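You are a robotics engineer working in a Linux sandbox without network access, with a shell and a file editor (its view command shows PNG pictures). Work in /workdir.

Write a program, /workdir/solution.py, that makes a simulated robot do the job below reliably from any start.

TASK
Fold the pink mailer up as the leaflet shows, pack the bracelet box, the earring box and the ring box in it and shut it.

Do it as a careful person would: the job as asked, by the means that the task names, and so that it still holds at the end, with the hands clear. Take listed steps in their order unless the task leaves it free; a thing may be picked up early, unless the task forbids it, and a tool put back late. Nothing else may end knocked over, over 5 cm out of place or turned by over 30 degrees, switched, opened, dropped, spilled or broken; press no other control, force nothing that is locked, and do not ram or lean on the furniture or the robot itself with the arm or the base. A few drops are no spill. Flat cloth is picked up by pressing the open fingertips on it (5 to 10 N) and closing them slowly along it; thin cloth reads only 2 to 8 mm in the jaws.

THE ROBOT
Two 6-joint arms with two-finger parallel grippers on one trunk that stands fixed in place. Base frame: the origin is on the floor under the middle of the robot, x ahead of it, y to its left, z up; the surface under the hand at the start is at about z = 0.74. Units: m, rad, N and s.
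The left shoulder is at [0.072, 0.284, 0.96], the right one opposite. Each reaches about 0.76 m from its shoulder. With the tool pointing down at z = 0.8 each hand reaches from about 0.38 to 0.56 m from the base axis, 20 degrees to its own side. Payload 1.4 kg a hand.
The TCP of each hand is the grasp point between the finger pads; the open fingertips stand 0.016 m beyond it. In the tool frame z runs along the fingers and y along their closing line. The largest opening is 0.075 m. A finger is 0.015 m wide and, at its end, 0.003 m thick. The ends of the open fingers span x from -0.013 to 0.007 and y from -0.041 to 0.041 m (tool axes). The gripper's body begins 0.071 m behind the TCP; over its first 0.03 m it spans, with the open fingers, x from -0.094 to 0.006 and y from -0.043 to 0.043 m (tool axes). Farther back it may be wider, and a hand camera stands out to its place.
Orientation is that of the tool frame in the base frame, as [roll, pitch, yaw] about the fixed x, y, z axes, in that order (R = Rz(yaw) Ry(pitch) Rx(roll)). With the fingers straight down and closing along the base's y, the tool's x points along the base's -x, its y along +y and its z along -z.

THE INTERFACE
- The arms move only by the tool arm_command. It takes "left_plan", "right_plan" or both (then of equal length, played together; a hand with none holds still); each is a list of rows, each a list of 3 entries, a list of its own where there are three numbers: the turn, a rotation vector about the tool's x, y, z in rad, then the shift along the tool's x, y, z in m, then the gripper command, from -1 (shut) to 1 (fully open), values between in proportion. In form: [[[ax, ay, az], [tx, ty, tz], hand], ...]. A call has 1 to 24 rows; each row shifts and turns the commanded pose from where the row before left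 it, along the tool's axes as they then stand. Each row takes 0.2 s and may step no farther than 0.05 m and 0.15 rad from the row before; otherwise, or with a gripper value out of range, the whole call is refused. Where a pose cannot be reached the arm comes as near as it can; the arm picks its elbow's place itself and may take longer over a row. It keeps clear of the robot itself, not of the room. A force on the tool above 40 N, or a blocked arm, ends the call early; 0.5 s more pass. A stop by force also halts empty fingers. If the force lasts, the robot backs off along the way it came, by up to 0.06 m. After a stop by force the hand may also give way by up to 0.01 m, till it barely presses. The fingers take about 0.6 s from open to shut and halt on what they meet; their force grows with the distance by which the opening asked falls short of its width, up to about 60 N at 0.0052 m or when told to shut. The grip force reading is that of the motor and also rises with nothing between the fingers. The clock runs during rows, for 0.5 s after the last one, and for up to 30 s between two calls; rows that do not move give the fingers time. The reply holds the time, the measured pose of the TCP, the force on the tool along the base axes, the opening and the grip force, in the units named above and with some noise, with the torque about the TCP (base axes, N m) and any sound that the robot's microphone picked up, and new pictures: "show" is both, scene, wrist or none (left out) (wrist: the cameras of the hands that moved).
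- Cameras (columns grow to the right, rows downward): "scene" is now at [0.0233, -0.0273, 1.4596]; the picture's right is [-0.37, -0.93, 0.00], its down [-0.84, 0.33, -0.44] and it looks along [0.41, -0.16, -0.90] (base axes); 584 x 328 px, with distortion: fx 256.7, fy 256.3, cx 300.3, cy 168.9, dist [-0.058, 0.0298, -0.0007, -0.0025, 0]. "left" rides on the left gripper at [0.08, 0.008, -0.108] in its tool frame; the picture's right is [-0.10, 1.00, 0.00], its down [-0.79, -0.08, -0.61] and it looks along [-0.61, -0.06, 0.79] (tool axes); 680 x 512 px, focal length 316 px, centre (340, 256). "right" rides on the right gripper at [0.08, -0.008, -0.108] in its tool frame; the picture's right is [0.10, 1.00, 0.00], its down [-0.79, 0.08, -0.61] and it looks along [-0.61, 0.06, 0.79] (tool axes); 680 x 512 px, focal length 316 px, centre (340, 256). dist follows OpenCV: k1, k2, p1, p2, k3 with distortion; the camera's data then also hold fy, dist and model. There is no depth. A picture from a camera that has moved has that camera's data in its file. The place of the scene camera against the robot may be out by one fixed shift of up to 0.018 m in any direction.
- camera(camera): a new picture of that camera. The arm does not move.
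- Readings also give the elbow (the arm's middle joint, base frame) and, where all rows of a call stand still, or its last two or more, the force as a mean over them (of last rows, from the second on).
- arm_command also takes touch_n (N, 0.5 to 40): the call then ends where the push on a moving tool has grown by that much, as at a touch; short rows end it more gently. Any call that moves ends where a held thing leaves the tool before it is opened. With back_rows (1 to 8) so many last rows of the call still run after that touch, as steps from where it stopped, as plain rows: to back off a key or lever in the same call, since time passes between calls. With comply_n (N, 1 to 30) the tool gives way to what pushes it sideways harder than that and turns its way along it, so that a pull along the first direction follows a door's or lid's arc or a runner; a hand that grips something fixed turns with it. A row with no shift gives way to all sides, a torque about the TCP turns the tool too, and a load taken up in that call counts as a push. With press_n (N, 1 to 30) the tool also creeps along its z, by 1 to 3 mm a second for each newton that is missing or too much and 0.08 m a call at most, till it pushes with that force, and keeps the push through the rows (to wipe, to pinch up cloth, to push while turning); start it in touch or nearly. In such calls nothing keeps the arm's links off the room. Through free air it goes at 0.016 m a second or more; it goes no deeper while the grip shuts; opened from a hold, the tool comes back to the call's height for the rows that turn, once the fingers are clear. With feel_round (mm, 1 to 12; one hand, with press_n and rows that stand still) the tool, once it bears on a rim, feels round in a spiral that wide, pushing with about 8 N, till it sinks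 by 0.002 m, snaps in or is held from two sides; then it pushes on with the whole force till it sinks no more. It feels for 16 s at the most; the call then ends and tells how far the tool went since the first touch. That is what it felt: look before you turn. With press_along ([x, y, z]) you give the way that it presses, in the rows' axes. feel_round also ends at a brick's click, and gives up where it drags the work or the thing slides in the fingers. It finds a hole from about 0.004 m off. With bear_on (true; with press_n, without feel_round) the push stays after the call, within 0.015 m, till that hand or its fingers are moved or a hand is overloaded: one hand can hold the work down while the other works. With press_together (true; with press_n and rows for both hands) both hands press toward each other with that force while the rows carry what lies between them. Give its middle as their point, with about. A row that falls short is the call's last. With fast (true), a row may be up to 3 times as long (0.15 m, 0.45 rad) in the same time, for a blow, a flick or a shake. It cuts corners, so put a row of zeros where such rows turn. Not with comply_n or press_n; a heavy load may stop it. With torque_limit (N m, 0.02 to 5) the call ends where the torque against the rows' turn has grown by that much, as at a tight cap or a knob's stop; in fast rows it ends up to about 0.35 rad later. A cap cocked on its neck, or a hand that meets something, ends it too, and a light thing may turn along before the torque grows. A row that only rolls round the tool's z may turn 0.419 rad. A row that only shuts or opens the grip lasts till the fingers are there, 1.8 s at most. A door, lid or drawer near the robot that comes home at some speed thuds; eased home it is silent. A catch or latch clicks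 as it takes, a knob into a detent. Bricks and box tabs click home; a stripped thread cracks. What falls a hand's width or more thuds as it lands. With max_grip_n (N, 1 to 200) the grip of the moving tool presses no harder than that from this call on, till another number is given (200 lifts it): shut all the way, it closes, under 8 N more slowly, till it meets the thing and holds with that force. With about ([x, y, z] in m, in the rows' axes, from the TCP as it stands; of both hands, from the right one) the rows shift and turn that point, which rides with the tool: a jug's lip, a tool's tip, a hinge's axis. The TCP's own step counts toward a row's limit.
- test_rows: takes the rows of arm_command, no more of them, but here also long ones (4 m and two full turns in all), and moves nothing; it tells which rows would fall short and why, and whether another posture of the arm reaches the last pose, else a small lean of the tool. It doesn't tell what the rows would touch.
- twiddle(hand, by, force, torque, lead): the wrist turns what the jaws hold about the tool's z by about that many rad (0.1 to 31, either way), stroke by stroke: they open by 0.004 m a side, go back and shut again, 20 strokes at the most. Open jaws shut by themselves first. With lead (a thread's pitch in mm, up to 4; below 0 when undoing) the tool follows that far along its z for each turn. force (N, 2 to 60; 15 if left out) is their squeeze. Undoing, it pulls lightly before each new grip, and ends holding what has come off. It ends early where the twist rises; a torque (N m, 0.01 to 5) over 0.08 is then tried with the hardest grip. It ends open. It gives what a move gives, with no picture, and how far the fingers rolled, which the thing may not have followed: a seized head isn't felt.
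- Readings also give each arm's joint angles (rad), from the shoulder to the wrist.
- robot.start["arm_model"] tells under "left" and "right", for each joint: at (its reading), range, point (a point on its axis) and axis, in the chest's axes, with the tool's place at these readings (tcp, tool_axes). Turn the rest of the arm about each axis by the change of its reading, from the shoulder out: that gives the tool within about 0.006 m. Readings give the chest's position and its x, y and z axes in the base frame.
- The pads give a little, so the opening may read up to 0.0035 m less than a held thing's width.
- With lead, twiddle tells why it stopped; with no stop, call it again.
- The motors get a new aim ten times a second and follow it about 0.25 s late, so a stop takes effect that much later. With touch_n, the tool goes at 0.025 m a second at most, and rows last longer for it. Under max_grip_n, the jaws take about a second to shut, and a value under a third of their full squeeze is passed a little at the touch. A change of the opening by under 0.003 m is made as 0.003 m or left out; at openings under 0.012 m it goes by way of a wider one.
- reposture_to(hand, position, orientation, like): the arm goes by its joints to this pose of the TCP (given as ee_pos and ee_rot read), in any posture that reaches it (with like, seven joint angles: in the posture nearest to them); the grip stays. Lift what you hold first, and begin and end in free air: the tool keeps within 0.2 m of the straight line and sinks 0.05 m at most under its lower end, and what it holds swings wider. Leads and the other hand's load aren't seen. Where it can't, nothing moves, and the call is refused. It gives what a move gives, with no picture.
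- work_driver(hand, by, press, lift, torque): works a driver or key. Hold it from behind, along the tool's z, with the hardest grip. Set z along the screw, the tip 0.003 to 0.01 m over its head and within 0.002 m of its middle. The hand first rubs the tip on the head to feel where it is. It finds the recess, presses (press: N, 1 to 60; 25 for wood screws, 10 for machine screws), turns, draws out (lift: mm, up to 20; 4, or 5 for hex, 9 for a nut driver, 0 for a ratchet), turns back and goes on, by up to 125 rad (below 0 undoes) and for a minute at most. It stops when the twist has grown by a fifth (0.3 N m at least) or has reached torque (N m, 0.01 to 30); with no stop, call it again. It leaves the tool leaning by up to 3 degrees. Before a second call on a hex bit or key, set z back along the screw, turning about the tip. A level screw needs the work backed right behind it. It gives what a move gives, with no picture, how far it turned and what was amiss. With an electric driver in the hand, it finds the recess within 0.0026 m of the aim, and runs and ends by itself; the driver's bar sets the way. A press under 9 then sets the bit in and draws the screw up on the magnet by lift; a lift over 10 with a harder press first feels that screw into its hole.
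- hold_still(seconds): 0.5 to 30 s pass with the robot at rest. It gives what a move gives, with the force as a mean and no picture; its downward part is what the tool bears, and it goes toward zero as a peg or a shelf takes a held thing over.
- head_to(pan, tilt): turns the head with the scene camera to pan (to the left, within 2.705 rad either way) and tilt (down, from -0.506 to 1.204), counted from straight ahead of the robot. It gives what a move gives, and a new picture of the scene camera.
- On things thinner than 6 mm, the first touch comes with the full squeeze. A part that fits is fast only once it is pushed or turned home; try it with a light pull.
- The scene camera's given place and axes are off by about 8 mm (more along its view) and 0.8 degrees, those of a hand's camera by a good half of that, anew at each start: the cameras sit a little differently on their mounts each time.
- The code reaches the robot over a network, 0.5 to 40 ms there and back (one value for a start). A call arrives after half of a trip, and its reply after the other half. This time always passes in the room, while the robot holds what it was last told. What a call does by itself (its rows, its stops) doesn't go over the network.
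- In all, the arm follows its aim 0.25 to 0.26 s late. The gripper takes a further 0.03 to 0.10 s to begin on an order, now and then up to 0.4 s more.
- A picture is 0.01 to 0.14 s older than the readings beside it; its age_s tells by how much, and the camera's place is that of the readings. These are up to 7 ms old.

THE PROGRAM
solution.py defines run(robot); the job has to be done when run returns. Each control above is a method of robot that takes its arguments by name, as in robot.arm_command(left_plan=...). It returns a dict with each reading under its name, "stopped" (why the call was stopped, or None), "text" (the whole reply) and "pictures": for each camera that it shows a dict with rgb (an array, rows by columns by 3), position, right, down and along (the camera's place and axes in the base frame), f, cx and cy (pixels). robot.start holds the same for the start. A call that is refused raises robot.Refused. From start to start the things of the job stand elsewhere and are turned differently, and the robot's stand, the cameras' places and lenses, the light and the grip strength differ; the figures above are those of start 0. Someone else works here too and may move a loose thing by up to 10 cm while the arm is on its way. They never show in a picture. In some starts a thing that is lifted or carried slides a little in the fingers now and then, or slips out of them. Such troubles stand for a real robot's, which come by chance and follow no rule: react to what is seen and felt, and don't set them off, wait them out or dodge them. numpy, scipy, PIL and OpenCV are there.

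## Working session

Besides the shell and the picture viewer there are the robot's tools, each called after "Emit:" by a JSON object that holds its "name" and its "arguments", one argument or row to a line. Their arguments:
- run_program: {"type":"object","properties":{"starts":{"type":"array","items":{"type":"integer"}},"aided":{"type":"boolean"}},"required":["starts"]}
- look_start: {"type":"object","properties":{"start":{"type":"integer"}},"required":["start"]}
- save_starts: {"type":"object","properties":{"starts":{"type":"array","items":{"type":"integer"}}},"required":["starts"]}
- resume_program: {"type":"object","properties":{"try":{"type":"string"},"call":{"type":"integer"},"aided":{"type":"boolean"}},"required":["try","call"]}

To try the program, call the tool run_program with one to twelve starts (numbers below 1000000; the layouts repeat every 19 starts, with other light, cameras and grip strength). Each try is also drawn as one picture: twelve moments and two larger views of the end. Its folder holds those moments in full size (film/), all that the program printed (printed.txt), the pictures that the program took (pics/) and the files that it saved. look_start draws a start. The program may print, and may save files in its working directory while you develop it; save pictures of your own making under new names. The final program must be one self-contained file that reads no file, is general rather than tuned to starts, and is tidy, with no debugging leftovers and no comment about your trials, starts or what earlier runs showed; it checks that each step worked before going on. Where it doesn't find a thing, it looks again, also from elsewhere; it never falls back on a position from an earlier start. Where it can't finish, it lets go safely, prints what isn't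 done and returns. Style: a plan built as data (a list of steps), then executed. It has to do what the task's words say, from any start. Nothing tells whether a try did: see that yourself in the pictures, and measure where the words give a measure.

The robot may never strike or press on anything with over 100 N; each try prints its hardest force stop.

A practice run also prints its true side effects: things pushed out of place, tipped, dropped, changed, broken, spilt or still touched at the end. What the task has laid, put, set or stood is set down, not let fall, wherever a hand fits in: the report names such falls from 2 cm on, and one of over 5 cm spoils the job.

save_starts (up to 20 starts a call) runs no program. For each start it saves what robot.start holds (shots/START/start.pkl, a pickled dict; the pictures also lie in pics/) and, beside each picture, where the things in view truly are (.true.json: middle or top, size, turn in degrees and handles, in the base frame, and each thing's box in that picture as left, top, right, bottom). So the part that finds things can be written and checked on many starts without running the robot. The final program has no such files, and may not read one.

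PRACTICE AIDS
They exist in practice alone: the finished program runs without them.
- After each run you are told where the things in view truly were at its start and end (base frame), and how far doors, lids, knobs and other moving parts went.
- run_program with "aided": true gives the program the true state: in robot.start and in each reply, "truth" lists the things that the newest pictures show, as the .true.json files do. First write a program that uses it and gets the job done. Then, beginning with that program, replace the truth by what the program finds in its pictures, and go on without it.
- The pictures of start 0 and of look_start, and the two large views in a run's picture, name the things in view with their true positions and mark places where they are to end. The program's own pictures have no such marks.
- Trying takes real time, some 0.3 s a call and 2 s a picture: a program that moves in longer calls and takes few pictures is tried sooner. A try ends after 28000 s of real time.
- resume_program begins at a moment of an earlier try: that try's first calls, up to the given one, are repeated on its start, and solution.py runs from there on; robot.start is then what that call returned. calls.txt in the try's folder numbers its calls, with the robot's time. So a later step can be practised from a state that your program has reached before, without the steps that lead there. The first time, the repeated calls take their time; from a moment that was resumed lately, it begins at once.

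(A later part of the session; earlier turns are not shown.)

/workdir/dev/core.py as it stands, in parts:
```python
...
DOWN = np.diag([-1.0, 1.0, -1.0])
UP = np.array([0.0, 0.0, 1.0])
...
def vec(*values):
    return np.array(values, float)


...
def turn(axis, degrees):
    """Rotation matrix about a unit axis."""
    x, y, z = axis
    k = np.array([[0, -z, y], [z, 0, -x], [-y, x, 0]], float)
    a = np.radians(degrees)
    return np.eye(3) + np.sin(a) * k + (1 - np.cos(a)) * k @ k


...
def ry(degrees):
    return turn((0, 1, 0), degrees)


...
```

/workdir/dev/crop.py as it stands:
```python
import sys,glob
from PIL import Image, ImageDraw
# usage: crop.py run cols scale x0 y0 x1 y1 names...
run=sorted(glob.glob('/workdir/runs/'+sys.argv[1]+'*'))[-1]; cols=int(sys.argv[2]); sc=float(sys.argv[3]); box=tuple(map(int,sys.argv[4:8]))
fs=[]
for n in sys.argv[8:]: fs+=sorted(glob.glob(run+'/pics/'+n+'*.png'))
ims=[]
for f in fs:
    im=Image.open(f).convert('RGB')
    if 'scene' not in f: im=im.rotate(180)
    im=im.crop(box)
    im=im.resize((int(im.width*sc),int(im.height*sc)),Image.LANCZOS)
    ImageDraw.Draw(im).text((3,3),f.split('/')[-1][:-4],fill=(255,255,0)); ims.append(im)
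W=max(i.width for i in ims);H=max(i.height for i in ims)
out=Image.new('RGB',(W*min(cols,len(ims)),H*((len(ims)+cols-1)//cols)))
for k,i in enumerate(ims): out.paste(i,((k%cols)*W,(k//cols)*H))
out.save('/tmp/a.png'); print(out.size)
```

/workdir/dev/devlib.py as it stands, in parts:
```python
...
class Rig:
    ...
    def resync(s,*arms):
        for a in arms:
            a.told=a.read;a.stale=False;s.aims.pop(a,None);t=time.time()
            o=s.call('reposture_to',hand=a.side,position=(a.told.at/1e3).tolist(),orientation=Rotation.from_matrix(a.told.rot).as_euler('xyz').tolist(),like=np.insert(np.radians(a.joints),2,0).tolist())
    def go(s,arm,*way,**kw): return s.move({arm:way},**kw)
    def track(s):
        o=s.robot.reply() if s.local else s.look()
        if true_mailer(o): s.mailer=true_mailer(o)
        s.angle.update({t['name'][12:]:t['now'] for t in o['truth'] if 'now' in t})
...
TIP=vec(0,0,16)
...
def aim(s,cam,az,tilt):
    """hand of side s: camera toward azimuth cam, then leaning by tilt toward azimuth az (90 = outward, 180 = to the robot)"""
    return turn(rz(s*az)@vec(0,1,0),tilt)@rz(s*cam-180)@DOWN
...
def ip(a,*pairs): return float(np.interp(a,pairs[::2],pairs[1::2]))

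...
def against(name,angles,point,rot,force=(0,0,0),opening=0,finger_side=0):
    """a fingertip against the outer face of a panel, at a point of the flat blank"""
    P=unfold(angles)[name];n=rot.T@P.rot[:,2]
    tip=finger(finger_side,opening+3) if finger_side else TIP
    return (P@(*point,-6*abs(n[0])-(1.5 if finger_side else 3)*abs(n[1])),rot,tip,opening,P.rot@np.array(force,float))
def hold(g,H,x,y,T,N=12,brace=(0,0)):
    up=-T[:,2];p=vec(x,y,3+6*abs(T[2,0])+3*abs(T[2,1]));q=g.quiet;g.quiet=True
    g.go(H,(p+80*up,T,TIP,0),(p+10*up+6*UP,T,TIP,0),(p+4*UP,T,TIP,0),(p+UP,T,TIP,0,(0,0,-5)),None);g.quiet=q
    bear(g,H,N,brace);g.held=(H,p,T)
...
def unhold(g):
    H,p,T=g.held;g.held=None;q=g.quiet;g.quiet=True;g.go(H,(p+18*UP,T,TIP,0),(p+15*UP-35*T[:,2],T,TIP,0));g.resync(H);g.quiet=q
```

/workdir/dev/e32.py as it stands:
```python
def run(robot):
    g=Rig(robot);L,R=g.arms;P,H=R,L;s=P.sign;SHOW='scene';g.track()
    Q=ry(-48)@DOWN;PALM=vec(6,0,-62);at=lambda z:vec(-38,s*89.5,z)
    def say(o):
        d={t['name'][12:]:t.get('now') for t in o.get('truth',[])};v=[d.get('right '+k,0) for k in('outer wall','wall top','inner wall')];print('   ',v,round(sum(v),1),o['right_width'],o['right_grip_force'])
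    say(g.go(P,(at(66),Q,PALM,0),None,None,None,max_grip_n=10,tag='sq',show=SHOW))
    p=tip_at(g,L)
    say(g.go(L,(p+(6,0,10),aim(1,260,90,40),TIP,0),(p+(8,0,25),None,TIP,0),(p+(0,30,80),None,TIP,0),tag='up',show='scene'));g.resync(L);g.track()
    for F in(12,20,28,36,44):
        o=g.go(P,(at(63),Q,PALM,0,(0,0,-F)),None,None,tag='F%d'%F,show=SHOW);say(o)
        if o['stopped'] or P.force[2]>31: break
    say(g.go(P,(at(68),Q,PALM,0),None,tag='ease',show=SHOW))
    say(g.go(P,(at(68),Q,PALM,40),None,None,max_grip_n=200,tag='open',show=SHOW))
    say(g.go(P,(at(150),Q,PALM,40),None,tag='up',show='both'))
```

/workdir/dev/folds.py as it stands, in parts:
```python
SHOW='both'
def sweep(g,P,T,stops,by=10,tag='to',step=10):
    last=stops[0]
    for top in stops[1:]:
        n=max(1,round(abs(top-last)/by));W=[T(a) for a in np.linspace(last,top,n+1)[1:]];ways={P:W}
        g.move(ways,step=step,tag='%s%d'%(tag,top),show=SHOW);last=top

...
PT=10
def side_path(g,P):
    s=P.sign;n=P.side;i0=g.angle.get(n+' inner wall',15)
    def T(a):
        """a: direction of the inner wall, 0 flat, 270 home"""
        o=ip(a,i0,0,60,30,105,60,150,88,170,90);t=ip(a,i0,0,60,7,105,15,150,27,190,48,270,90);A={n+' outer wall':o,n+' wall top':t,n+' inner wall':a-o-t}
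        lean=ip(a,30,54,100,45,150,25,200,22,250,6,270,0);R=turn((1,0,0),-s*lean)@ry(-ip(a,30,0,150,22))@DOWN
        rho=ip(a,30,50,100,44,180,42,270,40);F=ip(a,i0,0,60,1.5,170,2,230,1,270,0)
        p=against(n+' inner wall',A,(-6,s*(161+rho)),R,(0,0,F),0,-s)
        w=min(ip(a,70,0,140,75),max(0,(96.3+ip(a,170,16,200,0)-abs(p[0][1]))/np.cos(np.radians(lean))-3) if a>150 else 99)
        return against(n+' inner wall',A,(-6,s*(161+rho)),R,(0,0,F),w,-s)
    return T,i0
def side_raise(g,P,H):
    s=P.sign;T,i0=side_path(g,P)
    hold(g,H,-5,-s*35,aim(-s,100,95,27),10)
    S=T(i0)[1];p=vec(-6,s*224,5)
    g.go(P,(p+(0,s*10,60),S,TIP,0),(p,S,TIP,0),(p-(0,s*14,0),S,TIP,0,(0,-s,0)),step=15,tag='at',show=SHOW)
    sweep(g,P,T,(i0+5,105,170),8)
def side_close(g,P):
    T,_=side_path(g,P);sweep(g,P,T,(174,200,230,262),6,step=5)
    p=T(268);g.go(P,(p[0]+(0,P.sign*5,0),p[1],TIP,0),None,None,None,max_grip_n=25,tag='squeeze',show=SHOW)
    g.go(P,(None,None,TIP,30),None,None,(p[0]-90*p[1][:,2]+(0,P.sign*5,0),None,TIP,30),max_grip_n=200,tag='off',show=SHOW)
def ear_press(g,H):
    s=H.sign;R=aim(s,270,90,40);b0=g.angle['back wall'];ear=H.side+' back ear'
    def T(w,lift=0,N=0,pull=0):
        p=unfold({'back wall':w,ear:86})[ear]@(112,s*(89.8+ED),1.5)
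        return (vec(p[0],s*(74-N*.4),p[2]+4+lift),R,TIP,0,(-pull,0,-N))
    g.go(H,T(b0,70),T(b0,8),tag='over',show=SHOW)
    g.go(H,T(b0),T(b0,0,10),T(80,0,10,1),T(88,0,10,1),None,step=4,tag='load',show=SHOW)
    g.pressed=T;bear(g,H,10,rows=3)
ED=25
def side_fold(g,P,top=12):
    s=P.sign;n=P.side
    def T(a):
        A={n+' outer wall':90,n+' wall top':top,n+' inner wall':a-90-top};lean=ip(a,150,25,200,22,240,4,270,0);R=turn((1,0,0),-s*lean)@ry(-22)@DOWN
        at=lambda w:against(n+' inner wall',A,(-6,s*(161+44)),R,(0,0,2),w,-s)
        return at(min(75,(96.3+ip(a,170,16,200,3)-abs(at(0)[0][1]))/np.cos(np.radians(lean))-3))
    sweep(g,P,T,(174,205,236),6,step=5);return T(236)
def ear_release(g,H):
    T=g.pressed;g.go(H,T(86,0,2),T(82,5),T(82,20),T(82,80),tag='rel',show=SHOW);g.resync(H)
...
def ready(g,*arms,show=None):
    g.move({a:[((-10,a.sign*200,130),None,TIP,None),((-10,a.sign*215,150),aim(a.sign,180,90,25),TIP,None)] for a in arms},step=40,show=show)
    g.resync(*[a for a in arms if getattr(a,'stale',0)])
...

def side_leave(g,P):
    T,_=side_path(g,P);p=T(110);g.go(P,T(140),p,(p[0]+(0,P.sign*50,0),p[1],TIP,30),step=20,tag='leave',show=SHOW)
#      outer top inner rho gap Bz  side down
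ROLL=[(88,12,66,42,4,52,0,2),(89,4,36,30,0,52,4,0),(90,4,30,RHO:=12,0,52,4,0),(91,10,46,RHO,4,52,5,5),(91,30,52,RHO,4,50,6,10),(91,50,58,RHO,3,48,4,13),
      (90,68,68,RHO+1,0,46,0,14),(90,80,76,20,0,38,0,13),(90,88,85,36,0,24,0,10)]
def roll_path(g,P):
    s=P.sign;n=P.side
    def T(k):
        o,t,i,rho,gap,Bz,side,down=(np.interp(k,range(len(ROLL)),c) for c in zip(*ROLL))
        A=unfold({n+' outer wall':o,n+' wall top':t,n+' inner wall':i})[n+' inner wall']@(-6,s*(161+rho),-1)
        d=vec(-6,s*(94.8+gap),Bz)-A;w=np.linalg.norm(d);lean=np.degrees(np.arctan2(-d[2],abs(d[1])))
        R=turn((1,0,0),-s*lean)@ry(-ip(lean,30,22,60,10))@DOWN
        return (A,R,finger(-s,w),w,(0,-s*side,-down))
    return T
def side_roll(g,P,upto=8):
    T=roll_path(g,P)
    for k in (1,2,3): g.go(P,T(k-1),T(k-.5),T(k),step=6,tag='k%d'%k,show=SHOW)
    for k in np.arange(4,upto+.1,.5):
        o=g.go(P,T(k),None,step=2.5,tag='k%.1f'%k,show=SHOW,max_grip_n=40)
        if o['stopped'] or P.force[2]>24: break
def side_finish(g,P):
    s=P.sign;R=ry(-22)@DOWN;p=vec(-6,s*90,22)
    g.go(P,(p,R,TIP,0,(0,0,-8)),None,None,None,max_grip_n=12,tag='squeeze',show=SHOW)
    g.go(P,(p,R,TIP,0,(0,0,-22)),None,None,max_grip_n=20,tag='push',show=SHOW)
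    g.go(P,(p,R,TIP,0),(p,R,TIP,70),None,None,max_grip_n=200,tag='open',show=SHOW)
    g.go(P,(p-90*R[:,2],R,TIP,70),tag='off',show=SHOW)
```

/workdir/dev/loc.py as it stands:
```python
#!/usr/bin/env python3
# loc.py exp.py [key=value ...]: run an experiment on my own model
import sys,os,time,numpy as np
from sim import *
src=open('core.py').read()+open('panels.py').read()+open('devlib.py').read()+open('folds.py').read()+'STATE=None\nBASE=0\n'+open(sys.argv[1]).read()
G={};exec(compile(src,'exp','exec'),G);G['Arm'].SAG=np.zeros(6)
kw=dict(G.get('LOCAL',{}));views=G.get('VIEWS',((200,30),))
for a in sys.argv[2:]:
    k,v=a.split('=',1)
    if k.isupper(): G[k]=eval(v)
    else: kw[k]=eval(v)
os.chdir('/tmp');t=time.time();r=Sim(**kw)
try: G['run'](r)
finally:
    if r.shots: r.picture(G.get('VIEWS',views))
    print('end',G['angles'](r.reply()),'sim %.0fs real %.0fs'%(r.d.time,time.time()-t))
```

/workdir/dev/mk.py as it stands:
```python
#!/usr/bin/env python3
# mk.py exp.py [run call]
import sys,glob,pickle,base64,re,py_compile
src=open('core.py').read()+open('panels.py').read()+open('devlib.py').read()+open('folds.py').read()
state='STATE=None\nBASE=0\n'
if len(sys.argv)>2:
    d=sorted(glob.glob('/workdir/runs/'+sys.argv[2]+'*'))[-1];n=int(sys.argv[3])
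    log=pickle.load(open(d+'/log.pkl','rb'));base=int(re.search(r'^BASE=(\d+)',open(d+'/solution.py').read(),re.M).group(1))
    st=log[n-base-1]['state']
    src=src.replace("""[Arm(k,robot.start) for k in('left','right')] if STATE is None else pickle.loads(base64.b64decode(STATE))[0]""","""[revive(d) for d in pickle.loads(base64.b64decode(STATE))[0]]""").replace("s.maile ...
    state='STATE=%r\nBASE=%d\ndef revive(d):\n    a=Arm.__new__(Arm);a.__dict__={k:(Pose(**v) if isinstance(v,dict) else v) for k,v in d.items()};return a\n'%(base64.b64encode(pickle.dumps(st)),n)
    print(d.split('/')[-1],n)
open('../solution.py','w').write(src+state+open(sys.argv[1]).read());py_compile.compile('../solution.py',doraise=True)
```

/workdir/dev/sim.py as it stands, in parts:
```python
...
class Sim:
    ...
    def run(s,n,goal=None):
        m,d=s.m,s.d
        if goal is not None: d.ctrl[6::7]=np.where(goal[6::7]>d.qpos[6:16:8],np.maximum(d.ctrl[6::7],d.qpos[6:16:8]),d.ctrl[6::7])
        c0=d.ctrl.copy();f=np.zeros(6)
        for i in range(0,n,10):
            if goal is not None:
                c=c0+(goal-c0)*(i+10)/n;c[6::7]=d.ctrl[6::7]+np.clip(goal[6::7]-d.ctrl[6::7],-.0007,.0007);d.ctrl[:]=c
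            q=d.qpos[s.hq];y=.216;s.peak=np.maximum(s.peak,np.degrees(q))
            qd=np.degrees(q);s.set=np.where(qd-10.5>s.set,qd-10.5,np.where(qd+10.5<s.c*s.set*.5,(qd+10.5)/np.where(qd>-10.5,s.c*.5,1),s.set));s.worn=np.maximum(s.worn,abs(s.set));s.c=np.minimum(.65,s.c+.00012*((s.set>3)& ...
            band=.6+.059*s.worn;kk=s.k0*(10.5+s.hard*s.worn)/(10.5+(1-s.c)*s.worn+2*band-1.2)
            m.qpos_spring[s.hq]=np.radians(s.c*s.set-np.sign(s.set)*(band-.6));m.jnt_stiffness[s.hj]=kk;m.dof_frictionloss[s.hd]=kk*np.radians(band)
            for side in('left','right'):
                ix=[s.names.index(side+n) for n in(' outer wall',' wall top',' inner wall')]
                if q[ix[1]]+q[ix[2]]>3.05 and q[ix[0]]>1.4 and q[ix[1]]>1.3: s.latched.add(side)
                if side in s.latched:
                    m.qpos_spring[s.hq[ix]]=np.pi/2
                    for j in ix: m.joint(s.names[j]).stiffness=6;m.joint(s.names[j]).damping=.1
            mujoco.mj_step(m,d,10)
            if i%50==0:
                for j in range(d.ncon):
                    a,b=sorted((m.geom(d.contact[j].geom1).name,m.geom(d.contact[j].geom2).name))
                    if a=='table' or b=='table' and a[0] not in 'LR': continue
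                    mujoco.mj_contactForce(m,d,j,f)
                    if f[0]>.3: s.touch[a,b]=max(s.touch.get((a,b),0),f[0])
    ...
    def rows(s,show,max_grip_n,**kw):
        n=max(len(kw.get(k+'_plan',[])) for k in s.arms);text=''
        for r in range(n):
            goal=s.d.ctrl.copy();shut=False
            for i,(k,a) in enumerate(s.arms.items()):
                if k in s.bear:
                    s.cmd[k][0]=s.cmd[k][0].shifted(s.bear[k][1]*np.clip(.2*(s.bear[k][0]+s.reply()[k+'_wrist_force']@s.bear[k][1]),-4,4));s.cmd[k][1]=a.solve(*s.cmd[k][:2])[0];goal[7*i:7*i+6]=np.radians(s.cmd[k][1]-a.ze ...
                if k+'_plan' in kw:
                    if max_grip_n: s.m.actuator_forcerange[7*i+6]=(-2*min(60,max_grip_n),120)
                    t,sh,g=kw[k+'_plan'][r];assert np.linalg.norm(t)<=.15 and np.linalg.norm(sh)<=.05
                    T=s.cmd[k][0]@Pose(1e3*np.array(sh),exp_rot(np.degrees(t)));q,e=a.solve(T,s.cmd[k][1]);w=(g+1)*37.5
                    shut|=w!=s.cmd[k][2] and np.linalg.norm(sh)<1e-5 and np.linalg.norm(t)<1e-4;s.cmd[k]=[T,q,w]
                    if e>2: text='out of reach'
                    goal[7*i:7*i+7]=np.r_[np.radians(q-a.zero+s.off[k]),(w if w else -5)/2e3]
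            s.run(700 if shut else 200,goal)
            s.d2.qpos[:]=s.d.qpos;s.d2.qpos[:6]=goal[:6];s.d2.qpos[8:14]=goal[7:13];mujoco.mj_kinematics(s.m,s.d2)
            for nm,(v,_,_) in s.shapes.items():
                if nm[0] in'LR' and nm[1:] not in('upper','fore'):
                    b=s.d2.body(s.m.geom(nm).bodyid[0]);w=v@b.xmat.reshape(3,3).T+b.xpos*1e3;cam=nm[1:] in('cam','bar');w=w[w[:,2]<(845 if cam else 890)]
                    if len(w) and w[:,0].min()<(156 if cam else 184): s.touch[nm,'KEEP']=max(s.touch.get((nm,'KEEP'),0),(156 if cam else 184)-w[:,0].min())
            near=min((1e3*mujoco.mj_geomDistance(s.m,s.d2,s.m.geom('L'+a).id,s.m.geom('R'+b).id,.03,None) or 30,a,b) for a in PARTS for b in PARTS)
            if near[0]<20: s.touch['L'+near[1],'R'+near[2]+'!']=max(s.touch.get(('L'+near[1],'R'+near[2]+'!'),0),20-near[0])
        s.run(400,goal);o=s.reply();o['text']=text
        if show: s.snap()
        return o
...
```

```bash
cd /workdir/dev; cp folds.py folds_old2.py; python3 - <<'E'
s=open('sim.py').read()
s=s.replace("q[ix[1]]+q[ix[2]]>3.05 and q[ix[0]]>1.4 and q[ix[1]]>1.3: s.latched.add(side)","side not in s.latched and q[ix[1]]+q[ix[2]]+q[ix[0]]>4.67 and q[ix[1]]>1.4: s.latched.add(side);s.heard='heard: click, click'")
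s=s.replace("m.qpos_spring[s.hq[ix]]=np.pi/2","m.qpos_spring[s.hq[ix]]=np.radians([89.6,84,95.5])")
s=s.replace("o['text']=text","o['text']=text+s.heard;s.heard=''").replace("    bear={}\n","    bear={};heard=''\n")
open('sim.py','w').write(s)
s=open('folds.py').read()
import re
def cut(s,name):
    i=s.index('def '+name+'(');m=re.search(r'\n(?=[^\s#])',s[i+4:]);j=i+4+m.start()+1 if m else len(s)
    return s[:i]+s[j:]
for n in('side_path','side_raise','side_close','side_fold','side_leave','roll_path','side_roll','side_finish'): s=cut(s,n)
s=s[:s.index('#      outer top inner')]
s+='''
PALM=vec(6,0,-62)
def side_wall(g,P,release=None):
    s=P.sign;n=P.side;i0=g.angle.get(n+' inner wall',15)
    def T(a):
        """a: direction of the inner wall, 0 flat, 270 home"""
        o=ip(a,i0,0,60,30,105,60,150,88,170,90);t=ip(a,i0,0,60,7,105,12,150,20,170,24);A={n+' outer wall':o,n+' wall top':t,n+' inner wall':a-o-t}
        lean=ip(a,30,54,100,45,150,25,200,18,240,3);R=turn((1,0,0),-s*lean)@ry(-ip(a,30,0,150,25,215,48))@DOWN
        rho=ip(a,30,50,100,44);F=ip(a,i0,0,60,1.5,170,2);X=ip(a,100,-6,200,20)
        at=lambda w:against(n+' inner wall',A,(X,s*(161+rho)),R,(0,0,F),w,-s)
        return at(min(ip(a,70,0,140,75),max(0,(96.3+ip(a,170,16,200,3)-abs(at(0)[0][1]))/np.cos(np.radians(lean))-3) if a>150 else 99))
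    S=T(i0)[1];p=vec(-6,s*224,5)
    g.go(P,(p+(0,s*10,60),S,TIP,0),(p,S,TIP,0),(p-(0,s*14,0),S,TIP,0,(0,-s,0)),step=15,tag='at',show=SHOW)
    sweep(g,P,T,(i0+5,105,170),8);sweep(g,P,T,(174,205,236),6,step=5)
    Q=ry(-48)@DOWN;at=lambda z:vec(-38,s*89.5,z)
    g.go(P,(at(73),Q,PALM,0),None,None,None,max_grip_n=30,tag='squeeze',show=SHOW)
    g.go(P,(at(69),Q,PALM,0,(0,0,-6)),None,None,max_grip_n=30,tag='squeeze',show=SHOW)
    g.go(P,(at(69),Q,PALM,0),None,None,max_grip_n=8,tag='ease',show=SHOW)
    if release: release()
    for F in(12,20,26,32,38):
        o=g.go(P,(at(64),Q,PALM,0,(0,0,-F)),None,tag='F%d'%F,show=SHOW)
        if 'click' in o['text'] or o['stopped'] or P.force[2]>34: break
    g.go(P,(at(68),Q,PALM,0),(at(68),Q,PALM,40),None,None,(at(150),Q,PALM,40),max_grip_n=200,tag='up',show=SHOW)
'''
open('folds.py','w').write(s)
E
cat > e33.py <<'E'
LOCAL=dict(mailer=(400,0,0),rest={'right lid wing':18,'back wall':79,'lid':-15,'front wall':83,'right inner wall':20,'left inner wall':20,'right front ear':85,'left front ear':85,'right back ear':85,'left back ear':85});VIEWS=((180,5),(270,5))
def run(robot):
    global SHOW
    g=Rig(robot);L,R=g.arms;g.angle={'back wall':70,'lid':-13,'front wall':83};g.track();SHOW='scene'
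    ear_press(g,L);side_wall(g,R,lambda:ear_release(g,L));ready(g,L,R);g.track()
    hold(g,R,-5,-35,aim(-1,100,95,27),10);side_wall(g,L);unhold(g);ready(g,L,R,show='both')
E
./loc.py e33.py | ./flt
```

```text
1 over l(44,74,73) e(-1,0,0) F(-1,0,1) Lbe=85 Lfe=85 Li=20 Rbe=85 Rfe=85 Ri=20 Rw=18 b=77 f=83 lid=-15 M400,0,740 -0 t0 
2 load l(34,73,59) e(1,3,-3) F(4,1,9) Lbe=88 Lfe=85 Li=20 Lw=-7 Rbe=85 Rfe=85 Ri=20 Rw=18 b=86 f=83 lid=-14 M400,0,740 -0 t0 Lbody~llw:2 Lm0~lbe:9 Lp0~lbe:9
3 hold l(34,73,59) e(1,3,-3) F(2,1,11) Lbe=87 Lfe=85 Li=20 Lw=-8 Rbe=85 Rfe=85 Ri=20 Rw=18 b=86 f=83 lid=-13 M400,0,740 -0 t0 Lbody~llw:2 Lm0~lbe:9
end Lbe=87 Lfe=85 Li=20 Lw=-8 Rbe=85 Rfe=85 Ri=20 Rw=18 b=86 f=83 lid=-13 M400,0,740 -0 t0 sim 7s real 2sTraceback (most recent call last):
  File "<stdin>", line 12, in <module>
ValueError: substring not found
Traceback (most recent call last):
  File "/workdir/dev/./loc.py", line 13, in <module>
    try: G['run'](r)
         ~~~~~~~~^^^
  File "exp", line 696, in run
NameError: name 'side_wall' is not defined. Did you mean: 'side_roll'?
```

```bash
cd /workdir/dev; python3 - <<'E'
s=open('folds.py').read()
import re
def cut(s,name):
    i=s.index('def '+name+'(');m=re.search(r'\n(?=[^\s])',s[i+4:]);j=i+4+m.start()+1 if m else len(s)
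    return s[:i]+s[j:]
s=s[:s.index('#      outer top inner')]
for n in('side_path','side_raise','side_close','side_fold','side_leave'): s=cut(s,n)
s+='''
PALM=vec(6,0,-62)
def side_wall(g,P,release=None):
    s=P.sign;n=P.side;i0=g.angle.get(n+' inner wall',15)
    def T(a):
        """a: direction of the inner wall, 0 flat, 270 home"""
        o=ip(a,i0,0,60,30,105,60,150,88,170,90);t=ip(a,i0,0,60,7,105,12,150,20,170,24);A={n+' outer wall':o,n+' wall top':t,n+' inner wall':a-o-t}
        lean=ip(a,30,54,100,45,150,25,200,18,240,3);R=turn((1,0,0),-s*lean)@ry(-ip(a,30,0,150,25,215,48))@DOWN
        rho=ip(a,30,50,100,44);F=ip(a,i0,0,60,1.5,170,2);X=ip(a,100,-6,200,20)
        at=lambda w:against(n+' inner wall',A,(X,s*(161+rho)),R,(0,0,F),w,-s)
        return at(min(ip(a,70,0,140,75),max(0,(96.3+ip(a,170,16,200,3)-abs(at(0)[0][1]))/np.cos(np.radians(lean))-3) if a>150 else 99))
    S=T(i0)[1];p=vec(-6,s*224,5)
    g.go(P,(p+(0,s*10,60),S,TIP,0),(p,S,TIP,0),(p-(0,s*14,0),S,TIP,0,(0,-s,0)),step=15,tag='at',show=SHOW)
    sweep(g,P,T,(i0+5,105,170),8);sweep(g,P,T,(174,205,236),6,step=5)
    Q=ry(-48)@DOWN;at=lambda z:vec(-38,s*89.5,z)
    g.go(P,(at(73),Q,PALM,0),None,None,None,max_grip_n=30,tag='squeeze',show=SHOW)
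    g.go(P,(at(69),Q,PALM,0,(0,0,-6)),None,None,max_grip_n=30,tag='squeeze',show=SHOW)
    g.go(P,(at(69),Q,PALM,0),None,None,max_grip_n=8,tag='ease',show=SHOW)
    if release: release()
    for F in(12,20,26,32,38):
        o=g.go(P,(at(64),Q,PALM,0,(0,0,-F)),None,tag='F%d'%F,show=SHOW)
        if 'click' in o['text'] or o['stopped'] or P.force[2]>34: break
    g.go(P,(at(68),Q,PALM,0),(at(68),Q,PALM,40),None,None,(at(150),Q,PALM,40),max_grip_n=200,tag='up',show=SHOW)
'''
s=s.replace("R=aim(s,270,90,40);b0","R=aim(s,264,90,40);b0")
open('folds.py','w').write(s)
E
./loc.py e33.py | sed 's/[LR][bf]e=8[56] //g; s/Rw=1. //' | ./flt
```

```text
1 over l(44,74,73) e(-1,0,0) F(-1,0,1) Li=20 Ri=20 b=77 f=83 lid=-15 M400,0,740 -0 t0 
2 load l(33,74,58) e(0,4,-3) F(4,2,9) Lbe=87 Li=20 Lw=-9 Ri=20 b=87 f=83 lid=-15 M400,0,740 -0 t0 Lbody~llw:2 Lp0~lbe:9
3 hold l(33,74,58) e(-1,4,-4) F(1,1,11) Li=20 Lw=-10 Ri=20 b=88 f=83 lid=-15 M400,0,740 -0 t0 Lbody~llw:3 Lm0~lbe:2 Lp0~lbe:9
5 at r(-7,-207,5) e(-1,3,0) F(4,-1,-2) Lbe=84 Li=20 Lw=-9 Ri=20 b=88 f=83 lid=-15 M399,0,740 -1 t0 Lbody~llw:3 Lm0~lbe:4 Lm1~lbe:4 Lp0~lbe:7 Lp1~lbe:6
6 to105 r(-4,-116,107) e(0,2,3) F(4,-2,0) w38 Lbe=84 Li=20 Lw=-9 Ri=41 Ro=58 Rt=8 b=89 f=83 lid=-14 M398,1,740 -2 t0 Lbody~llw:2 Lm1~lbe:6 Lp1~lbe:6 Rp0~riw:3 rbe~row:1
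7 to170 r(6,-47,80) e(-6,1,-1) F(-2,-2,6) w66 Lbe=82 Li=20 Lw=-10 Rbe=90 Rfe=90 Ri=60 Ro=90 Rt=21 b=89 f=83 lid=-13 M398,1,740 -2 t0 Lbody~llw:2 Lm1~lbe:7 Lp1~lbe:6 Rp0~riw:5 rbe~row:3 rfe~row:2 riw~rlw:1
8 to205 r(18,-47,56) e(-2,1,0) F(-2,-1,7) w50 Lbe=81 Li=20 Lw=-9 Rbe=89 Rfe=89 Ri=76 Ro=89 Rt=38 b=89 f=82 lid=-13 M398,1,740 -2 t0 Lbody~llw:2 Lm1~lbe:7 Lp1~lbe:4 Rp0~riw:4 rbe~row:1 rfe~row:1
9 to236 r(23,-61,39) e(3,1,4) F(-3,-2,6) w35 Lbe=80 Li=20 Lw=-9 Rbe=89 Rfe=89 Ri=96 Ro=86 Rt=47 b=89 f=83 lid=-13 M398,1,740 -2 t0 Lbody~llw:2 Lm1~lbe:7 Lp1~lbe:5 Rm0~row:12 Rp0~riw:5 rbe~row:1 rfe~riw:7 rfe~row:2
10 squeeze r(-37,-89,77) e(1,0,4) F(-6,-2,9) w9 Lbe=79 Li=20 Lw=-10 Rbe=90 Rfe=90 Ri=123 Ro=91 Rt=57 b=88 f=83 lid=-13 M400,0,740 -1 t0 Lbody~llw:3 Lm1~lbe:6 Lp1~lbe:6 Rm0~row:28 Rm1~row:14 Rp0~riw:17 Rp1~riw:14 Rp2~riw:11 rbe~riw
11 squeeze r(-36,-89,76) e(2,0,7) F(-11,-5,22) w9 Lbe=80 Li=20 Lw=-10 Rbe=90 Rfe=90 Ri=122 Ro=91 Rt=58 b=88 f=83 lid=-13 M400,-0,740 -1 t0 Lbody~llw:2 Lm1~lbe:8 Lp1~lbe:5 Rm0~row:15 Rm1~row:9 Rm2~row:6 Rp0~riw:18 Rp1~riw:12 Rp2~ri
12 ease r(-35,-89,74) e(3,0,5) F(-6,-3,10) w9 Lbe=80 Li=20 Lw=-10 Rbe=90 Rfe=90 Ri=119 Ro=91 Rt=60 b=88 f=83 lid=-13 M400,-0,740 -1 t0 Lbody~llw:2 Lm1~lbe:10 Lp1~lbe:2 Rm0~row:5 Rm1~row:3 Rp0~riw:7 Rp1~riw:3 rbe~riw:5 rbe~row:7 rf
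13 rel l(39,73,141) e(-1,-1,-3) F(0,-1,0) Lbe=79 Li=20 Rbe=90 Rfe=90 Ri=119 Ro=90 Rt=60 b=86 f=83 M401,0,740 -1 t0 Lbody~llw:2 Lm1~lbe:10 Rm0~row:9 Rm1~row:2 Rp0~riw:6 Rp1~riw:3 Rp2~riw:2 rbe~riw:5 rbe~row:4 rfe~riw:4 rfe~row:4
15 F12 r(-34,-89,68) e(4,0,4) F(-1,0,14) w9 Lbe=79 Li=20 Rbe=90 Rfe=90 Ri=118 Ro=90 Rt=61 b=86 f=83 M401,0,740 -1 t0 Rm0~row:10 Rm1~row:3 Rp0~riw:7 Rp1~riw:4 Rp2~riw:1 rbe~riw:5 rbe~row:4 rfe~riw:4 rfe~row:3
16 F20 r(-34,-89,67) e(4,0,3) F(0,0,19) w9 Lbe=79 Li=20 Rbe=90 Rfe=90 Ri=117 Ro=90 Rt=63 b=86 f=83 M401,0,740 -1 t0 Rbody~rwt:11 Rm0~row:7 Rm1~row:2 Rp0~riw:4 Rp1~riw:3 Rp2~riw:0 rbe~riw:3 rbe~row:1 rfe~riw:3 rfe~row:1
17 F26 r(-34,-89,66) e(4,0,2) F(1,0,24) w9 Lbe=79 Li=20 Rbe=90 Rfe=90 Ri=112 Ro=90 Rt=68 b=86 f=83 M401,0,740 -1 t0 Rbody~rwt:17 Rm0~row:7 Rm1~row:3 Rp0~riw:3 Rp1~riw:2 rbe~riw:3 rbe~row:1 rfe~riw:2 rfe~row:1
18 F32 r(-34,-90,65) e(4,0,1) F(3,1,27) w10 Lbe=79 Li=20 Rbe=89 Rfe=89 Ri=101 Ro=90 Rt=79 b=86 f=83 M401,0,740 -1 t0 Rbody~rwt:22 Rm0~row:2 Rm1~row:2 Rm2~row:3 Rp0~riw:1 Rp1~riw:2 Rp2~riw:1 rbe~riw:2 rbe~row:1 rfe~riw:2 rfe~row:1
19 F38 r(-34,-90,64) e(4,-1,0) F(4,1,32) w10 Lbe=79 Li=20 Rbe=89 Rfe=89 Ri=95 Ro=90 Rt=85 b=85 f=83 M401,0,740 -1 t0 heard: click, click Rbody~rwt:32 Rm0~row:1 Rm1~row:1 Rm2~row:2 Rp1~riw:5 Rp2~riw:5 rbe~riw:3 rbe~row:0 rfe~riw:1 
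20 up r(-37,-90,150) e(1,0,0) F(2,0,-1) w40 Lbe=79 Li=19 Rbe=89 Rfe=89 Ri=96 Ro=90 Rt=84 b=81 f=82 M396,-1,740 -0 t0 Rbody~rwt:34 Rm0~row:20 Rm1~row:29 Rm2~row:27 Rp0~riw:19 Rp1~riw:29 Rp2~riw:25 rbe~riw:5 rbe~row:1 rbe~rwt:3 rfe~
21 l(-10,215,150) e(0,0,0) F(4,1,0) r(-10,-215,150) e(0,0,0) F(-4,1,0) w40 Lbe=79 Li=19 Rbe=89 Rfe=89 Ri=96 Ro=90 Rt=84 b=81 f=82 M396,-1,740 -0 t0 rbe~rwt:1
23 hold r(-7,-38,6) e(-2,-3,-1) F(1,0,11) Lbe=79 Li=19 Rbe=89 Rfe=89 Ri=96 Ro=90 Rt=84 b=81 f=82 M396,-1,740 -0 t0 rbe~rwt:1 rfe~riw:0 rfe~row:0
24 at l(-7,208,5) e(-1,-2,0) F(4,1,-2) Lbe=79 Li=19 Rbe=89 Rfe=89 Ri=96 Ro=90 Rt=84 b=81 f=82 lid=2 M396,-1,740 -0 t0 rbe~rwt:1 rfe~riw:0 rfe~row:0
25 to105 l(-4,116,108) e(0,-2,4) F(4,2,1) w38 Lbe=81 Li=43 Lo=58 Lt=8 Rbe=89 Rfe=89 Ri=96 Ro=90 Rt=84 b=81 f=82 lid=2 M396,-1,740 -0 t0 Lm0~liw:3 Lm1~liw:0 lbe~low:1 rbe~rwt:2 rfe~riw:0 rfe~row:0
26 to170 l(6,47,80) e(-7,-1,-1) F(-2,2,6) w66 Lbe=90 Lfe=90 Li=62 Lo=90 Lt=19 Rbe=89 Rfe=89 Ri=96 Ro=90 Rt=84 b=81 f=82 M397,-1,740 -1 t0 Lm0~liw:4 lbe~low:2 lfe~low:2 rbe~rwt:2 rfe~riw:0 rfe~row:0
27 to205 l(18,48,55) e(-2,-1,0) F(-2,1,7) w50 Lbe=89 Lfe=89 Li=81 Lo=88 Lt=35 Rbe=89 Rfe=89 Ri=96 Ro=90 Rt=84 b=81 f=82 M398,-1,740 -1 t0 Lm0~liw:5 Lp0~low:8 lbe~low:0 lfe~low:0 rbe~rwt:2 rfe~riw:0 rfe~row:0
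28 to236 l(23,61,39) e(3,-1,4) F(-3,2,6) w35 Lbe=89 Lfe=89 Li=100 Lo=87 Lt=43 Rbe=89 Rfe=89 Ri=96 Ro=90 Rt=84 b=81 f=82 M398,-1,740 -1 t0 Lm0~liw:5 Lp0~low:12 lbe~liw:6 lbe~low:2 lfe~low:1 rbe~rwt:2 rfe~riw:0 rfe~row:0
29 squeeze l(-38,90,77) e(0,1,4) F(-8,7,13) w9 Lbe=90 Lfe=90 Li=123 Lo=91 Lt=57 Rbe=89 Rfe=89 Ri=96 Ro=90 Rt=84 b=81 f=82 M398,-1,740 -1 t0 Lm0~liw:22 Lm1~liw:11 Lp0~low:10 Lp1~low:10 Lp2~low:14 lbe~liw:19 lbe~low:24 lfe~liw:16 lf
30 squeeze l(-37,90,76) e(1,1,7) F(-12,9,26) w9 Lbe=90 Lfe=90 Li=122 Lo=91 Lt=58 Rbe=89 Rfe=89 Ri=96 Ro=90 Rt=84 b=81 f=82 M399,-1,740 -1 t0 Lm0~liw:19 Lm1~liw:10 Lp0~low:5 Lp1~low:15 Lp2~low:21 lbe~liw:9 lbe~low:13 lfe~liw:8 lfe~
31 ease l(-36,90,73) e(2,0,4) F(-6,5,10) w9 Lbe=90 Lfe=90 Li=119 Lo=91 Lt=60 Rbe=89 Rfe=89 Ri=96 Ro=90 Rt=84 b=81 f=82 M399,-1,740 -1 t0 Lm0~liw:8 Lp2~low:11 lbe~liw:6 lbe~low:7 lfe~liw:5 lfe~low:7 rfe~riw:0 rfe~row:0
32 F12 l(-36,90,67) e(2,0,3) F(-2,3,17) w10 Lbe=90 Lfe=90 Li=118 Lo=91 Lt=62 Rbe=89 Rfe=89 Ri=96 Ro=90 Rt=84 b=81 f=82 M399,-1,740 -1 t0 Lbody~lwt:12 Lm0~liw:7 Lp2~low:13 lbe~liw:3 lbe~low:5 lfe~liw:3 lfe~low:5 rfe~riw:0 rfe~row:0
33 F20 l(-36,90,66) e(2,0,2) F(0,2,22) w10 Lbe=90 Lfe=90 Li=111 Lo=91 Lt=69 Rbe=89 Rfe=89 Ri=96 Ro=90 Rt=84 b=81 f=82 M399,-1,740 -1 t0 Lbody~lwt:17 Lm0~liw:5 Lm1~liw:1 Lp2~low:12 lbe~liw:1 lbe~low:2 lfe~liw:1 lfe~low:2 rfe~riw:0 
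34 F26 l(-36,90,65) e(2,1,1) F(2,1,25) w10 Lbe=90 Lfe=90 Li=103 Lo=90 Lt=78 Rbe=89 Rfe=89 Ri=96 Ro=90 Rt=84 b=81 f=82 M399,-1,740 -1 t0 Lbody~lwt:21 Lm0~liw:4 Lm1~liw:3 Lm2~liw:1 Lp1~low:2 Lp2~low:12 lbe~liw:0 lbe~low:2 lfe~liw:0 
35 F32 l(-36,90,64) e(2,1,0) F(3,0,29) w10 Lbe=90 Lfe=90 Li=95 Lo=90 Lt=85 Rbe=89 Rfe=89 Ri=96 Ro=90 Rt=84 b=81 f=82 M399,-1,740 -1 t0 heard: click, click Lbody~lwt:29 Lm0~liw:1 Lm1~liw:4 Lm2~liw:4 Lp1~low:2 Lp2~low:10 lbe~liw:1 l
36 up l(-37,90,150) e(1,0,0) F(2,0,-1) w40 Lbe=89 Lfe=89 Li=96 Lo=90 Lt=84 Rbe=89 Rfe=89 Ri=96 Ro=90 Rt=84 b=81 f=82 M398,-1,740 0 t0 Lbody~lwt:30 Lm0~liw:17 Lm1~liw:26 Lm2~liw:24 Lp0~low:16 Lp1~low:27 Lp2~low:24 lbe~liw:4 lbe~low
39 l(-10,215,150) e(0,0,0) F(-4,-1,0) w40 r(-10,-214,150) e(0,1,0) F(-5,1,0) Lbe=89 Lfe=89 Li=96 Lo=90 Lt=84 Rbe=89 Rfe=89 Ri=95 Ro=90 Rt=84 b=81 f=82 M397,-10,740 2 t0 lbe~low:0 lbe~lwt:1 lfe~liw:0 lfe~low:0 rbe~row:0 rbe~rwt:0 r
end Lbe=89 Lfe=89 Li=96 Lo=90 Lt=84 Rbe=89 Rfe=89 Ri=95 Ro=90 Rt=84 b=81 f=82 M397,-10,740 2 t0 sim 78s real 29s
```

```bash
cd /workdir/dev; python3 - <<'E'
s=open('folds.py').read()
s=s.replace("(at(150),Q,PALM,40),max_grip_n=200,tag='up'","(at(150),Q,PALM,40),tag='up'")
s=s.replace("""    g.go(P,(at(69),Q,PALM,0,(0,0,-6)),None,None,max_grip_n=30,tag='squeeze',show=SHOW)
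    g.go(P,(at(69),Q,PALM,0),None,None,max_grip_n=8""","""    g.go(P,(at(69),Q,PALM,0),None,None,max_grip_n=8""").replace("(at(73),Q,PALM,0),None,None,None,max_grip_n=30","(at(71),Q,PALM,None),(at(71),Q,PALM,0),None,None,None,max_grip_n=30")
open('folds.py','w').write(s)
s=open('devlib.py').read()
s=s.replace("(p+15*UP-35*T[:,2],T,TIP,0));g.resync(H)","(p+15*UP-35*T[:,2],T,TIP,0),(p+65*UP-35*T[:,2],T,TIP,0));g.resync(H)")
open('devlib.py','w').write(s)
E
./loc.py e33.py | grep -E 'click|end'| ./flt 150; ./mk.py e33.py 051_start13 245
```

```text
18 F38 r(-35,-91,64) e(3,-1,0) F(3,0,34) w10 Lbe=79 Lfe=85 Li=20 Rbe=89 Rfe=89 Ri=95 Ro=90 Rt=85 Rw=16 b=81 f=82 M398,-1,740 -1 t0 heard: click, click
33 F32 l(-36,90,64) e(2,1,0) F(3,0,29) w10 Lbe=90 Lfe=90 Li=95 Lo=90 Lt=85 Rbe=89 Rfe=89 Ri=96 Ro=90 Rt=84 Rw=16 b=81 f=82 M397,-1,740 -1 t0 heard: cl
end Lbe=89 Lfe=89 Li=96 Lo=90 Lt=84 Rbe=89 Rfe=89 Ri=96 Ro=90 Rt=84 Rw=16 b=81 f=82 M396,-1,740 -0 t0 sim 78s real 26s
051_start13 245
```

Emit:
{"name": "resume_program", "arguments": {
  "try": "051_start13",
  "call": 245,
  "aided": true
}}

```text
start 13: the program ran to its end; ended at 584 s after 42 calls; force stops 0; side effects: none; picture: runs/058_start13/film.png
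truly, at the start (base frame, m): pink mailer middle [0.421, 0.005, 0.741], turned -97.0 degrees; bracelet box middle [0.419, -0.299, 0.749], turned 132.0 degrees; pink mailer inside top [0.425, 0.005, 0.743], turned -97.0 degrees; earring box middle [0.318, -0.262, 0.749], turned -94.0 degrees; ring box middle [0.395, 0.36, 0.75], turned -80.0 degrees; pink mailer left front ear middle [0.35, 0.129, 0.741], turned to -0.0 degrees (shut 90.0, open 0.0); pink mailer right wall top middle [0.403, -0.152, 0.741], turned to 0.0 degrees (shut 90.0, open 0.0); pink mailer right inner wall middle [0.399, -0.185, 0.741], turned to 0.0 degrees (shut 90.0, open 0.0); pink mailer right outer wall middle [0.407, -0.118, 0.741], turned to -0.0 degrees (shut 90.0, open 0.0); pink mailer right front ear middle [0.323, -0.099, 0.741], turned to -0.0 degrees (shut 90.0, open 0.0); pink mailer front wall middle [0.335, 0.015, 0.741], turned to 0.0 degrees (shut 90.0, open 0.0); pink mailer left outer wall middle [0.436, 0.128, 0.741], turned to -0.0 degrees (shut 90.0, open 0.0); pink mailer left wall top middle [0.44, 0.162, 0.741], turned to 0.0 degrees (shut 90.0, open 0.0); pink mailer right back ear middle [0.493, -0.119, 0.741], turned to 0.0 degrees (shut 90.0, open 0.0); pink mailer left inner wall middle [0.444, 0.195, 0.741], turned to 0.0 degrees (shut 90.0, open 0.0); pink mailer left back ear middle [0.52, 0.109, 0.741], turned to 0.0 degrees (shut 90.0, open 0.0)
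truly, at the end (base frame, m): pink mailer middle [0.413, 0.006, 0.741], turned -93.0 degrees; bracelet box middle [0.419, -0.299, 0.749], turned 132.0 degrees; pink mailer inside top [0.417, 0.006, 0.743], turned -93.0 degrees; earring box middle [0.318, -0.271, 0.749], turned -106.0 degrees; ring box middle [0.395, 0.36, 0.75], turned -80.0 degrees; pink mailer right inner wall middle [0.405, -0.151, 0.8], turned to -3.2 degrees (shut 90.0, open 0.0); pink mailer left inner wall middle [0.42, 0.122, 0.817], turned to 65.3 degrees (shut 90.0, open 0.0); pink mailer left wall top middle [0.421, 0.14, 0.791], turned to 15.9 degrees (shut 90.0, open 0.0); pink mailer right wall top middle [0.405, -0.144, 0.767], turned to 59.5 degrees (shut 90.0, open 0.0); pink mailer right lid wing middle [0.506, -0.103, 0.85], turned to 13.8 degrees (shut 90.0, open 0.0); pink mailer left outer wall middle [0.42, 0.119, 0.765], turned to 49.7 degrees (shut 90.0, open 0.0); pink mailer left front ear middle [0.382, 0.1, 0.774], turned to 85.3 degrees (shut 90.0, open 0.0); pink mailer left lid wing middle [0.522, 0.105, 0.847], turned to -1.3 degrees (shut 90.0, open 0.0); pink mailer right outer wall middle [0.407, -0.116, 0.753], turned to 21.2 degrees (shut 90.0, open 0.0); pink mailer right front ear middle [0.37, -0.09, 0.774], turned to 69.3 degrees (shut 90.0, open 0.0); pink mailer right back ear middle [0.45, -0.096, 0.776], turned to 66.0 degrees (shut 90.0, open 0.0)
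truly, parts that move: pink mailer left front ear turns from 90 (shut) to 0 (open) degrees: -0 at the start, -0 to 106 on the way, 85.3 at the end; pink mailer right wall top turns from 90 (shut) to 0 (open) degrees: 0 at the start, 0 to 126.9 on the way, 59.5 at the end; pink mailer right inner wall turns from 90 (shut) to 0 (open) degrees: 0 at the start, -31.8 to 51.4 on the way, -3.2 at the end; pink mailer right outer wall turns from 90 (shut) to 0 (open) degrees: -0 at the start, -0 to 58 on the way, 21.2 at the end; pink mailer right front ear turns from 90 (shut) to 0 (open) degrees: -0 at the start, -0 to 85.6 on the way, 69.3 at the end; pink mailer front wall turns from 90 (shut) to 0 (open) degrees: 0 at the start, 0 to 83.1 on the way, 81.3 at the end; pink mailer left outer wall turns from 90 (shut) to 0 (open) degrees: -0 at the start, -0.1 to 92.5 on the way, 49.7 at the end; pink mailer left wall top turns from 90 (shut) to 0 (open) degrees: 0 at the start, 0 to 32.6 on the way, 15.9 at the end
8 Ri=7 Ro=11 Rt=111 Rw=14 b=80 lid=-16 M402,14,760 -2 t11  
264 up r(-39,-89,66) e(-1,0,-84) F(-1,-2,2) w40 Lbe=85 Rbe=40 Rfe=69 Ri=8 Ro=14 Rt=99 Rw=14 b=73 lid=-16 M405,26,741 0 t0 stopped in row 10 (right hand): the held thing left the tool; the commanded pose is now the measured one 
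265  l(-11,215,150) e(-1,0,0) F(6,-1,0) w0 r(-10,-216,150) e(0,-1,0) F(-6,2,0) w39   
268 look Lbe=85 Lfe=85 Li=19 Rbe=66 Ri=-3 Ro=21 Rt=60 Rw=14 M406,4,741 0 t0
270 hold r(-11,-40,3) e(-6,-5,-3) F(0,0,13) w0   
271 at l(-7,210,4) e(-1,0,-1) F(2,1,0) w0 Lfe=85 Li=19 Rbe=66 Rfe=69 Ri=-3 Ro=21 Rt=60 b=71 f=82 M406,4,741 0 t0  
272 to105 l(-7,117,104) e(-2,-1,0) F(5,3,-2) w38 Lbe=85 Lfe=85 Li=38 Lo=58 Lt=10 Rbe=66 Rfe=69 Ro=21 Rt=60 b=71 f=82 M406,4,741 0 t0  
273 to170 l(5,50,77) e(-7,2,-4) F(0,0,4) w66 Lbe=97 Lfe=106 Li=51 Lo=92 Lt=28 Rbe=66 Rfe=69 Ro=21 Rt=60 b=71 f=81 M406,4,741 0 t0  
274 to205 l(17,52,52) e(-3,3,-3) F(-2,2,4) w50 Lbe=90 Lfe=89 Li=91 Lo=89 Lt=30 Rbe=66 Rfe=69 Ro=21 Rt=60 b=71 f=81 M406,4,741 0 t0  
275 to236 l(23,59,40) e(3,-3,5) F(-4,1,5) w34 Lbe=89 Lfe=89 Li=112 Lo=89 Lt=27 Rbe=66 Rfe=69 Ro=21 Rt=60 b=72 f=81 M407,4,741 -1 t0 stopped in row 8 (left hand): the held thing left the tool; the commanded pose is now the measured one 
276 squeeze l(-31,82,80) e(7,-8,9) F(-10,2,18) w33 Lbe=89 Lfe=89 Li=114 Lo=90 Lt=28 Rbe=66 Rfe=69 Ro=21 Rt=60 b=72 f=81 M413,4,741 -4 t0  
277 ease l(-30,80,79) e(8,-9,10) F(-9,2,18) w35 Lbe=89 Lfe=89 Li=112 Lo=89 Lt=28 Rbe=66 Rfe=69 Ro=21 Rt=60 b=72 f=81 M414,5,741 -4 t0  
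278 F12 l(-30,81,71) e(8,-9,7) F(-7,-1,22) w36 Lbe=89 Lfe=89 Li=112 Lo=89 Lt=30 Rbe=66 Rfe=69 Ro=21 Rt=60 b=72 f=81 M415,5,741 -4 t0  
279 F20 l(-33,83,67) e(5,-7,3) F(-4,-1,22) w36 Lbe=89 Lfe=89 Li=111 Lo=89 Lt=31 Rbe=66 Rfe=69 Ro=21 Rt=60 b=73 f=81 M415,5,741 -4 t0  
280 F26 l(-34,84,64) e(4,-6,0) F(-1,-3,20) w36 Lbe=89 Lfe=89 Li=111 Lo=89 Lt=32 Rbe=66 Rfe=69 Ro=21 Rt=60 b=73 f=81 M415,5,741 -4 t0  
281 F32 l(-36,84,61) e(2,-6,-3) F(3,-5,22) w36 Lbe=89 Lfe=89 Li=111 Lo=89 Lt=32 Rbe=66 Rfe=69 Ro=21 Rt=60 b=73 f=81 M415,5,741 -4 t0  
282 F38 l(-38,84,58) e(0,-6,-6) F(3,-3,20) w37 Lbe=89 Lfe=89 Li=110 Lo=89 Lt=33 Rbe=66 Rfe=69 Ro=21 Rt=60 b=74 f=81 M415,5,741 -4 t0  
283 up l(-39,88,146) e(-1,-1,-4) F(1,0,-4) w40 Lbe=85 Lfe=85 Li=66 Lo=50 Lt=16 Rbe=66 Rfe=69 Ro=21 Rt=60 b=74 f=81 M413,6,741 -3 t0  
286  l(-11,216,150) e(-1,1,0) F(-6,-2,-1) w40 r(-9,-216,150) e(1,-1,0) F(3,0,2) w0 Lfe=85 Li=65 Lo=50 Lt=16 Rbe=66 Rfe=69 Ri=-3 Ro=21 Rt=60 Rw=14 M413,6,741 -3 t0
```

```bash
cd /workdir/dev; head -12 ../runs/058_start13/printed.txt | cut -c1-260; ls ../runs/058_start13/pics | grep png | head -14 | tr '\n' ' '; python3 crop.py 058 3 1.4 130 0 460 250 $(ls ../runs/058_start13/pics | grep scene.png | sed 's/.png//' | sed -n '4,9p')
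```

```text
246 look Lbe=85 Lfe=85 Li=20 Rbe=85 Rfe=86 Ri=20 Rw=19 M411,-18,742 5 t0
247 over l(53,74,75) e(1,0,1) F(0,0,3) w0 Lbe=85 Lfe=85 Li=20 Ri=20 b=69 f=83 lid=-16 M411,-18,742 5 t0  
248 load l(25,73,55) e(-9,3,-7) F(5,3,9) w0 Lbe=91 Lfe=85 Li=20 Ri=20 Rw=19 b=92 f=83 lid=-17 M411,-18,741 5 t0  
249 hold l(25,73,54) e(-9,3,-8) F(-3,5,15) w0   
250 at r(-8,-209,4) e(-2,1,-1) F(5,-3,-3) w0 Lbe=91 Lfe=85 Li=20 Ri=20 b=92 lid=-17 M411,-18,741 5 t0  
251 to105 r(-5,-121,101) e(0,-3,-3) F(5,-6,0) w38 Lbe=97 Lfe=85 Rbe=88 Ri=51 Ro=42 Rt=14 Rw=22 b=92 lid=-23 M402,-13,741 0 t0  
252 to170 r(6,-56,72) e(-6,-8,-9) F(3,-3,2) w67 Lbe=98 Lfe=85 Rbe=88 Rfe=86 Ri=22 Ro=58 Rt=2 Rw=19 b=92 M401,-12,741 -1 t0  
253 to205 r(37,-78,59) e(17,-29,4) F(-2,-1,4) w49 Lbe=109 Lfe=85 Lw=-2 Rbe=87 Rfe=85 Ri=-3 Ro=43 Rt=73 Rw=15 b=91 M402,-10,741 3 t0 stopped in row 11 (right hand): the held thing left the tool; the commanded pose is now the measured one 
254 to236 r(39,-85,61) e(19,-23,26) F(-1,-1,2) w49 Lbe=108 Lfe=85 Lw=-4 Rbe=88 Rfe=85 Ri=2 Ro=46 Rt=66 Rw=12 b=92 M403,-10,741 4 t0 stopped in row 2 (right hand): the held thing left the tool; the commanded pose is now the measured one 
255 squeeze r(-22,-96,86) e(16,-6,15) F(-4,-2,16) w42 Lbe=108 Lfe=85 Lw=-4 Rbe=87 Rfe=85 Ri=-32 Ro=42 Rt=127 Rw=14 b=91 M406,-12,741 6 t0  
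256 ease r(-22,-96,85) e(16,-6,16) F(-9,-4,17) w44 Lbe=108 Lfe=85 Lw=-3 Rbe=86 Rfe=85 Ri=-22 Ro=40 Rt=122 Rw=14 b=91 M406,-12,742 6 t0  
257 rel l(35,77,119) e(-4,3,-25) F(0,0,-3) w0 Lbe=80 Lfe=85 Rbe=85 Rfe=85 Ro=44 Rt=108 Rw=14 M407,7,773 2 t20  
300_scene.png 301_scene.png 302_scene.png 303_scene.png 305_scene.png 306_scene.png 307_scene.png 308_scene.png 309_scene.png 310_scene.png 311_scene.png 312_scene.png 314_scene.png 315_scene.png (1383, 700)
```

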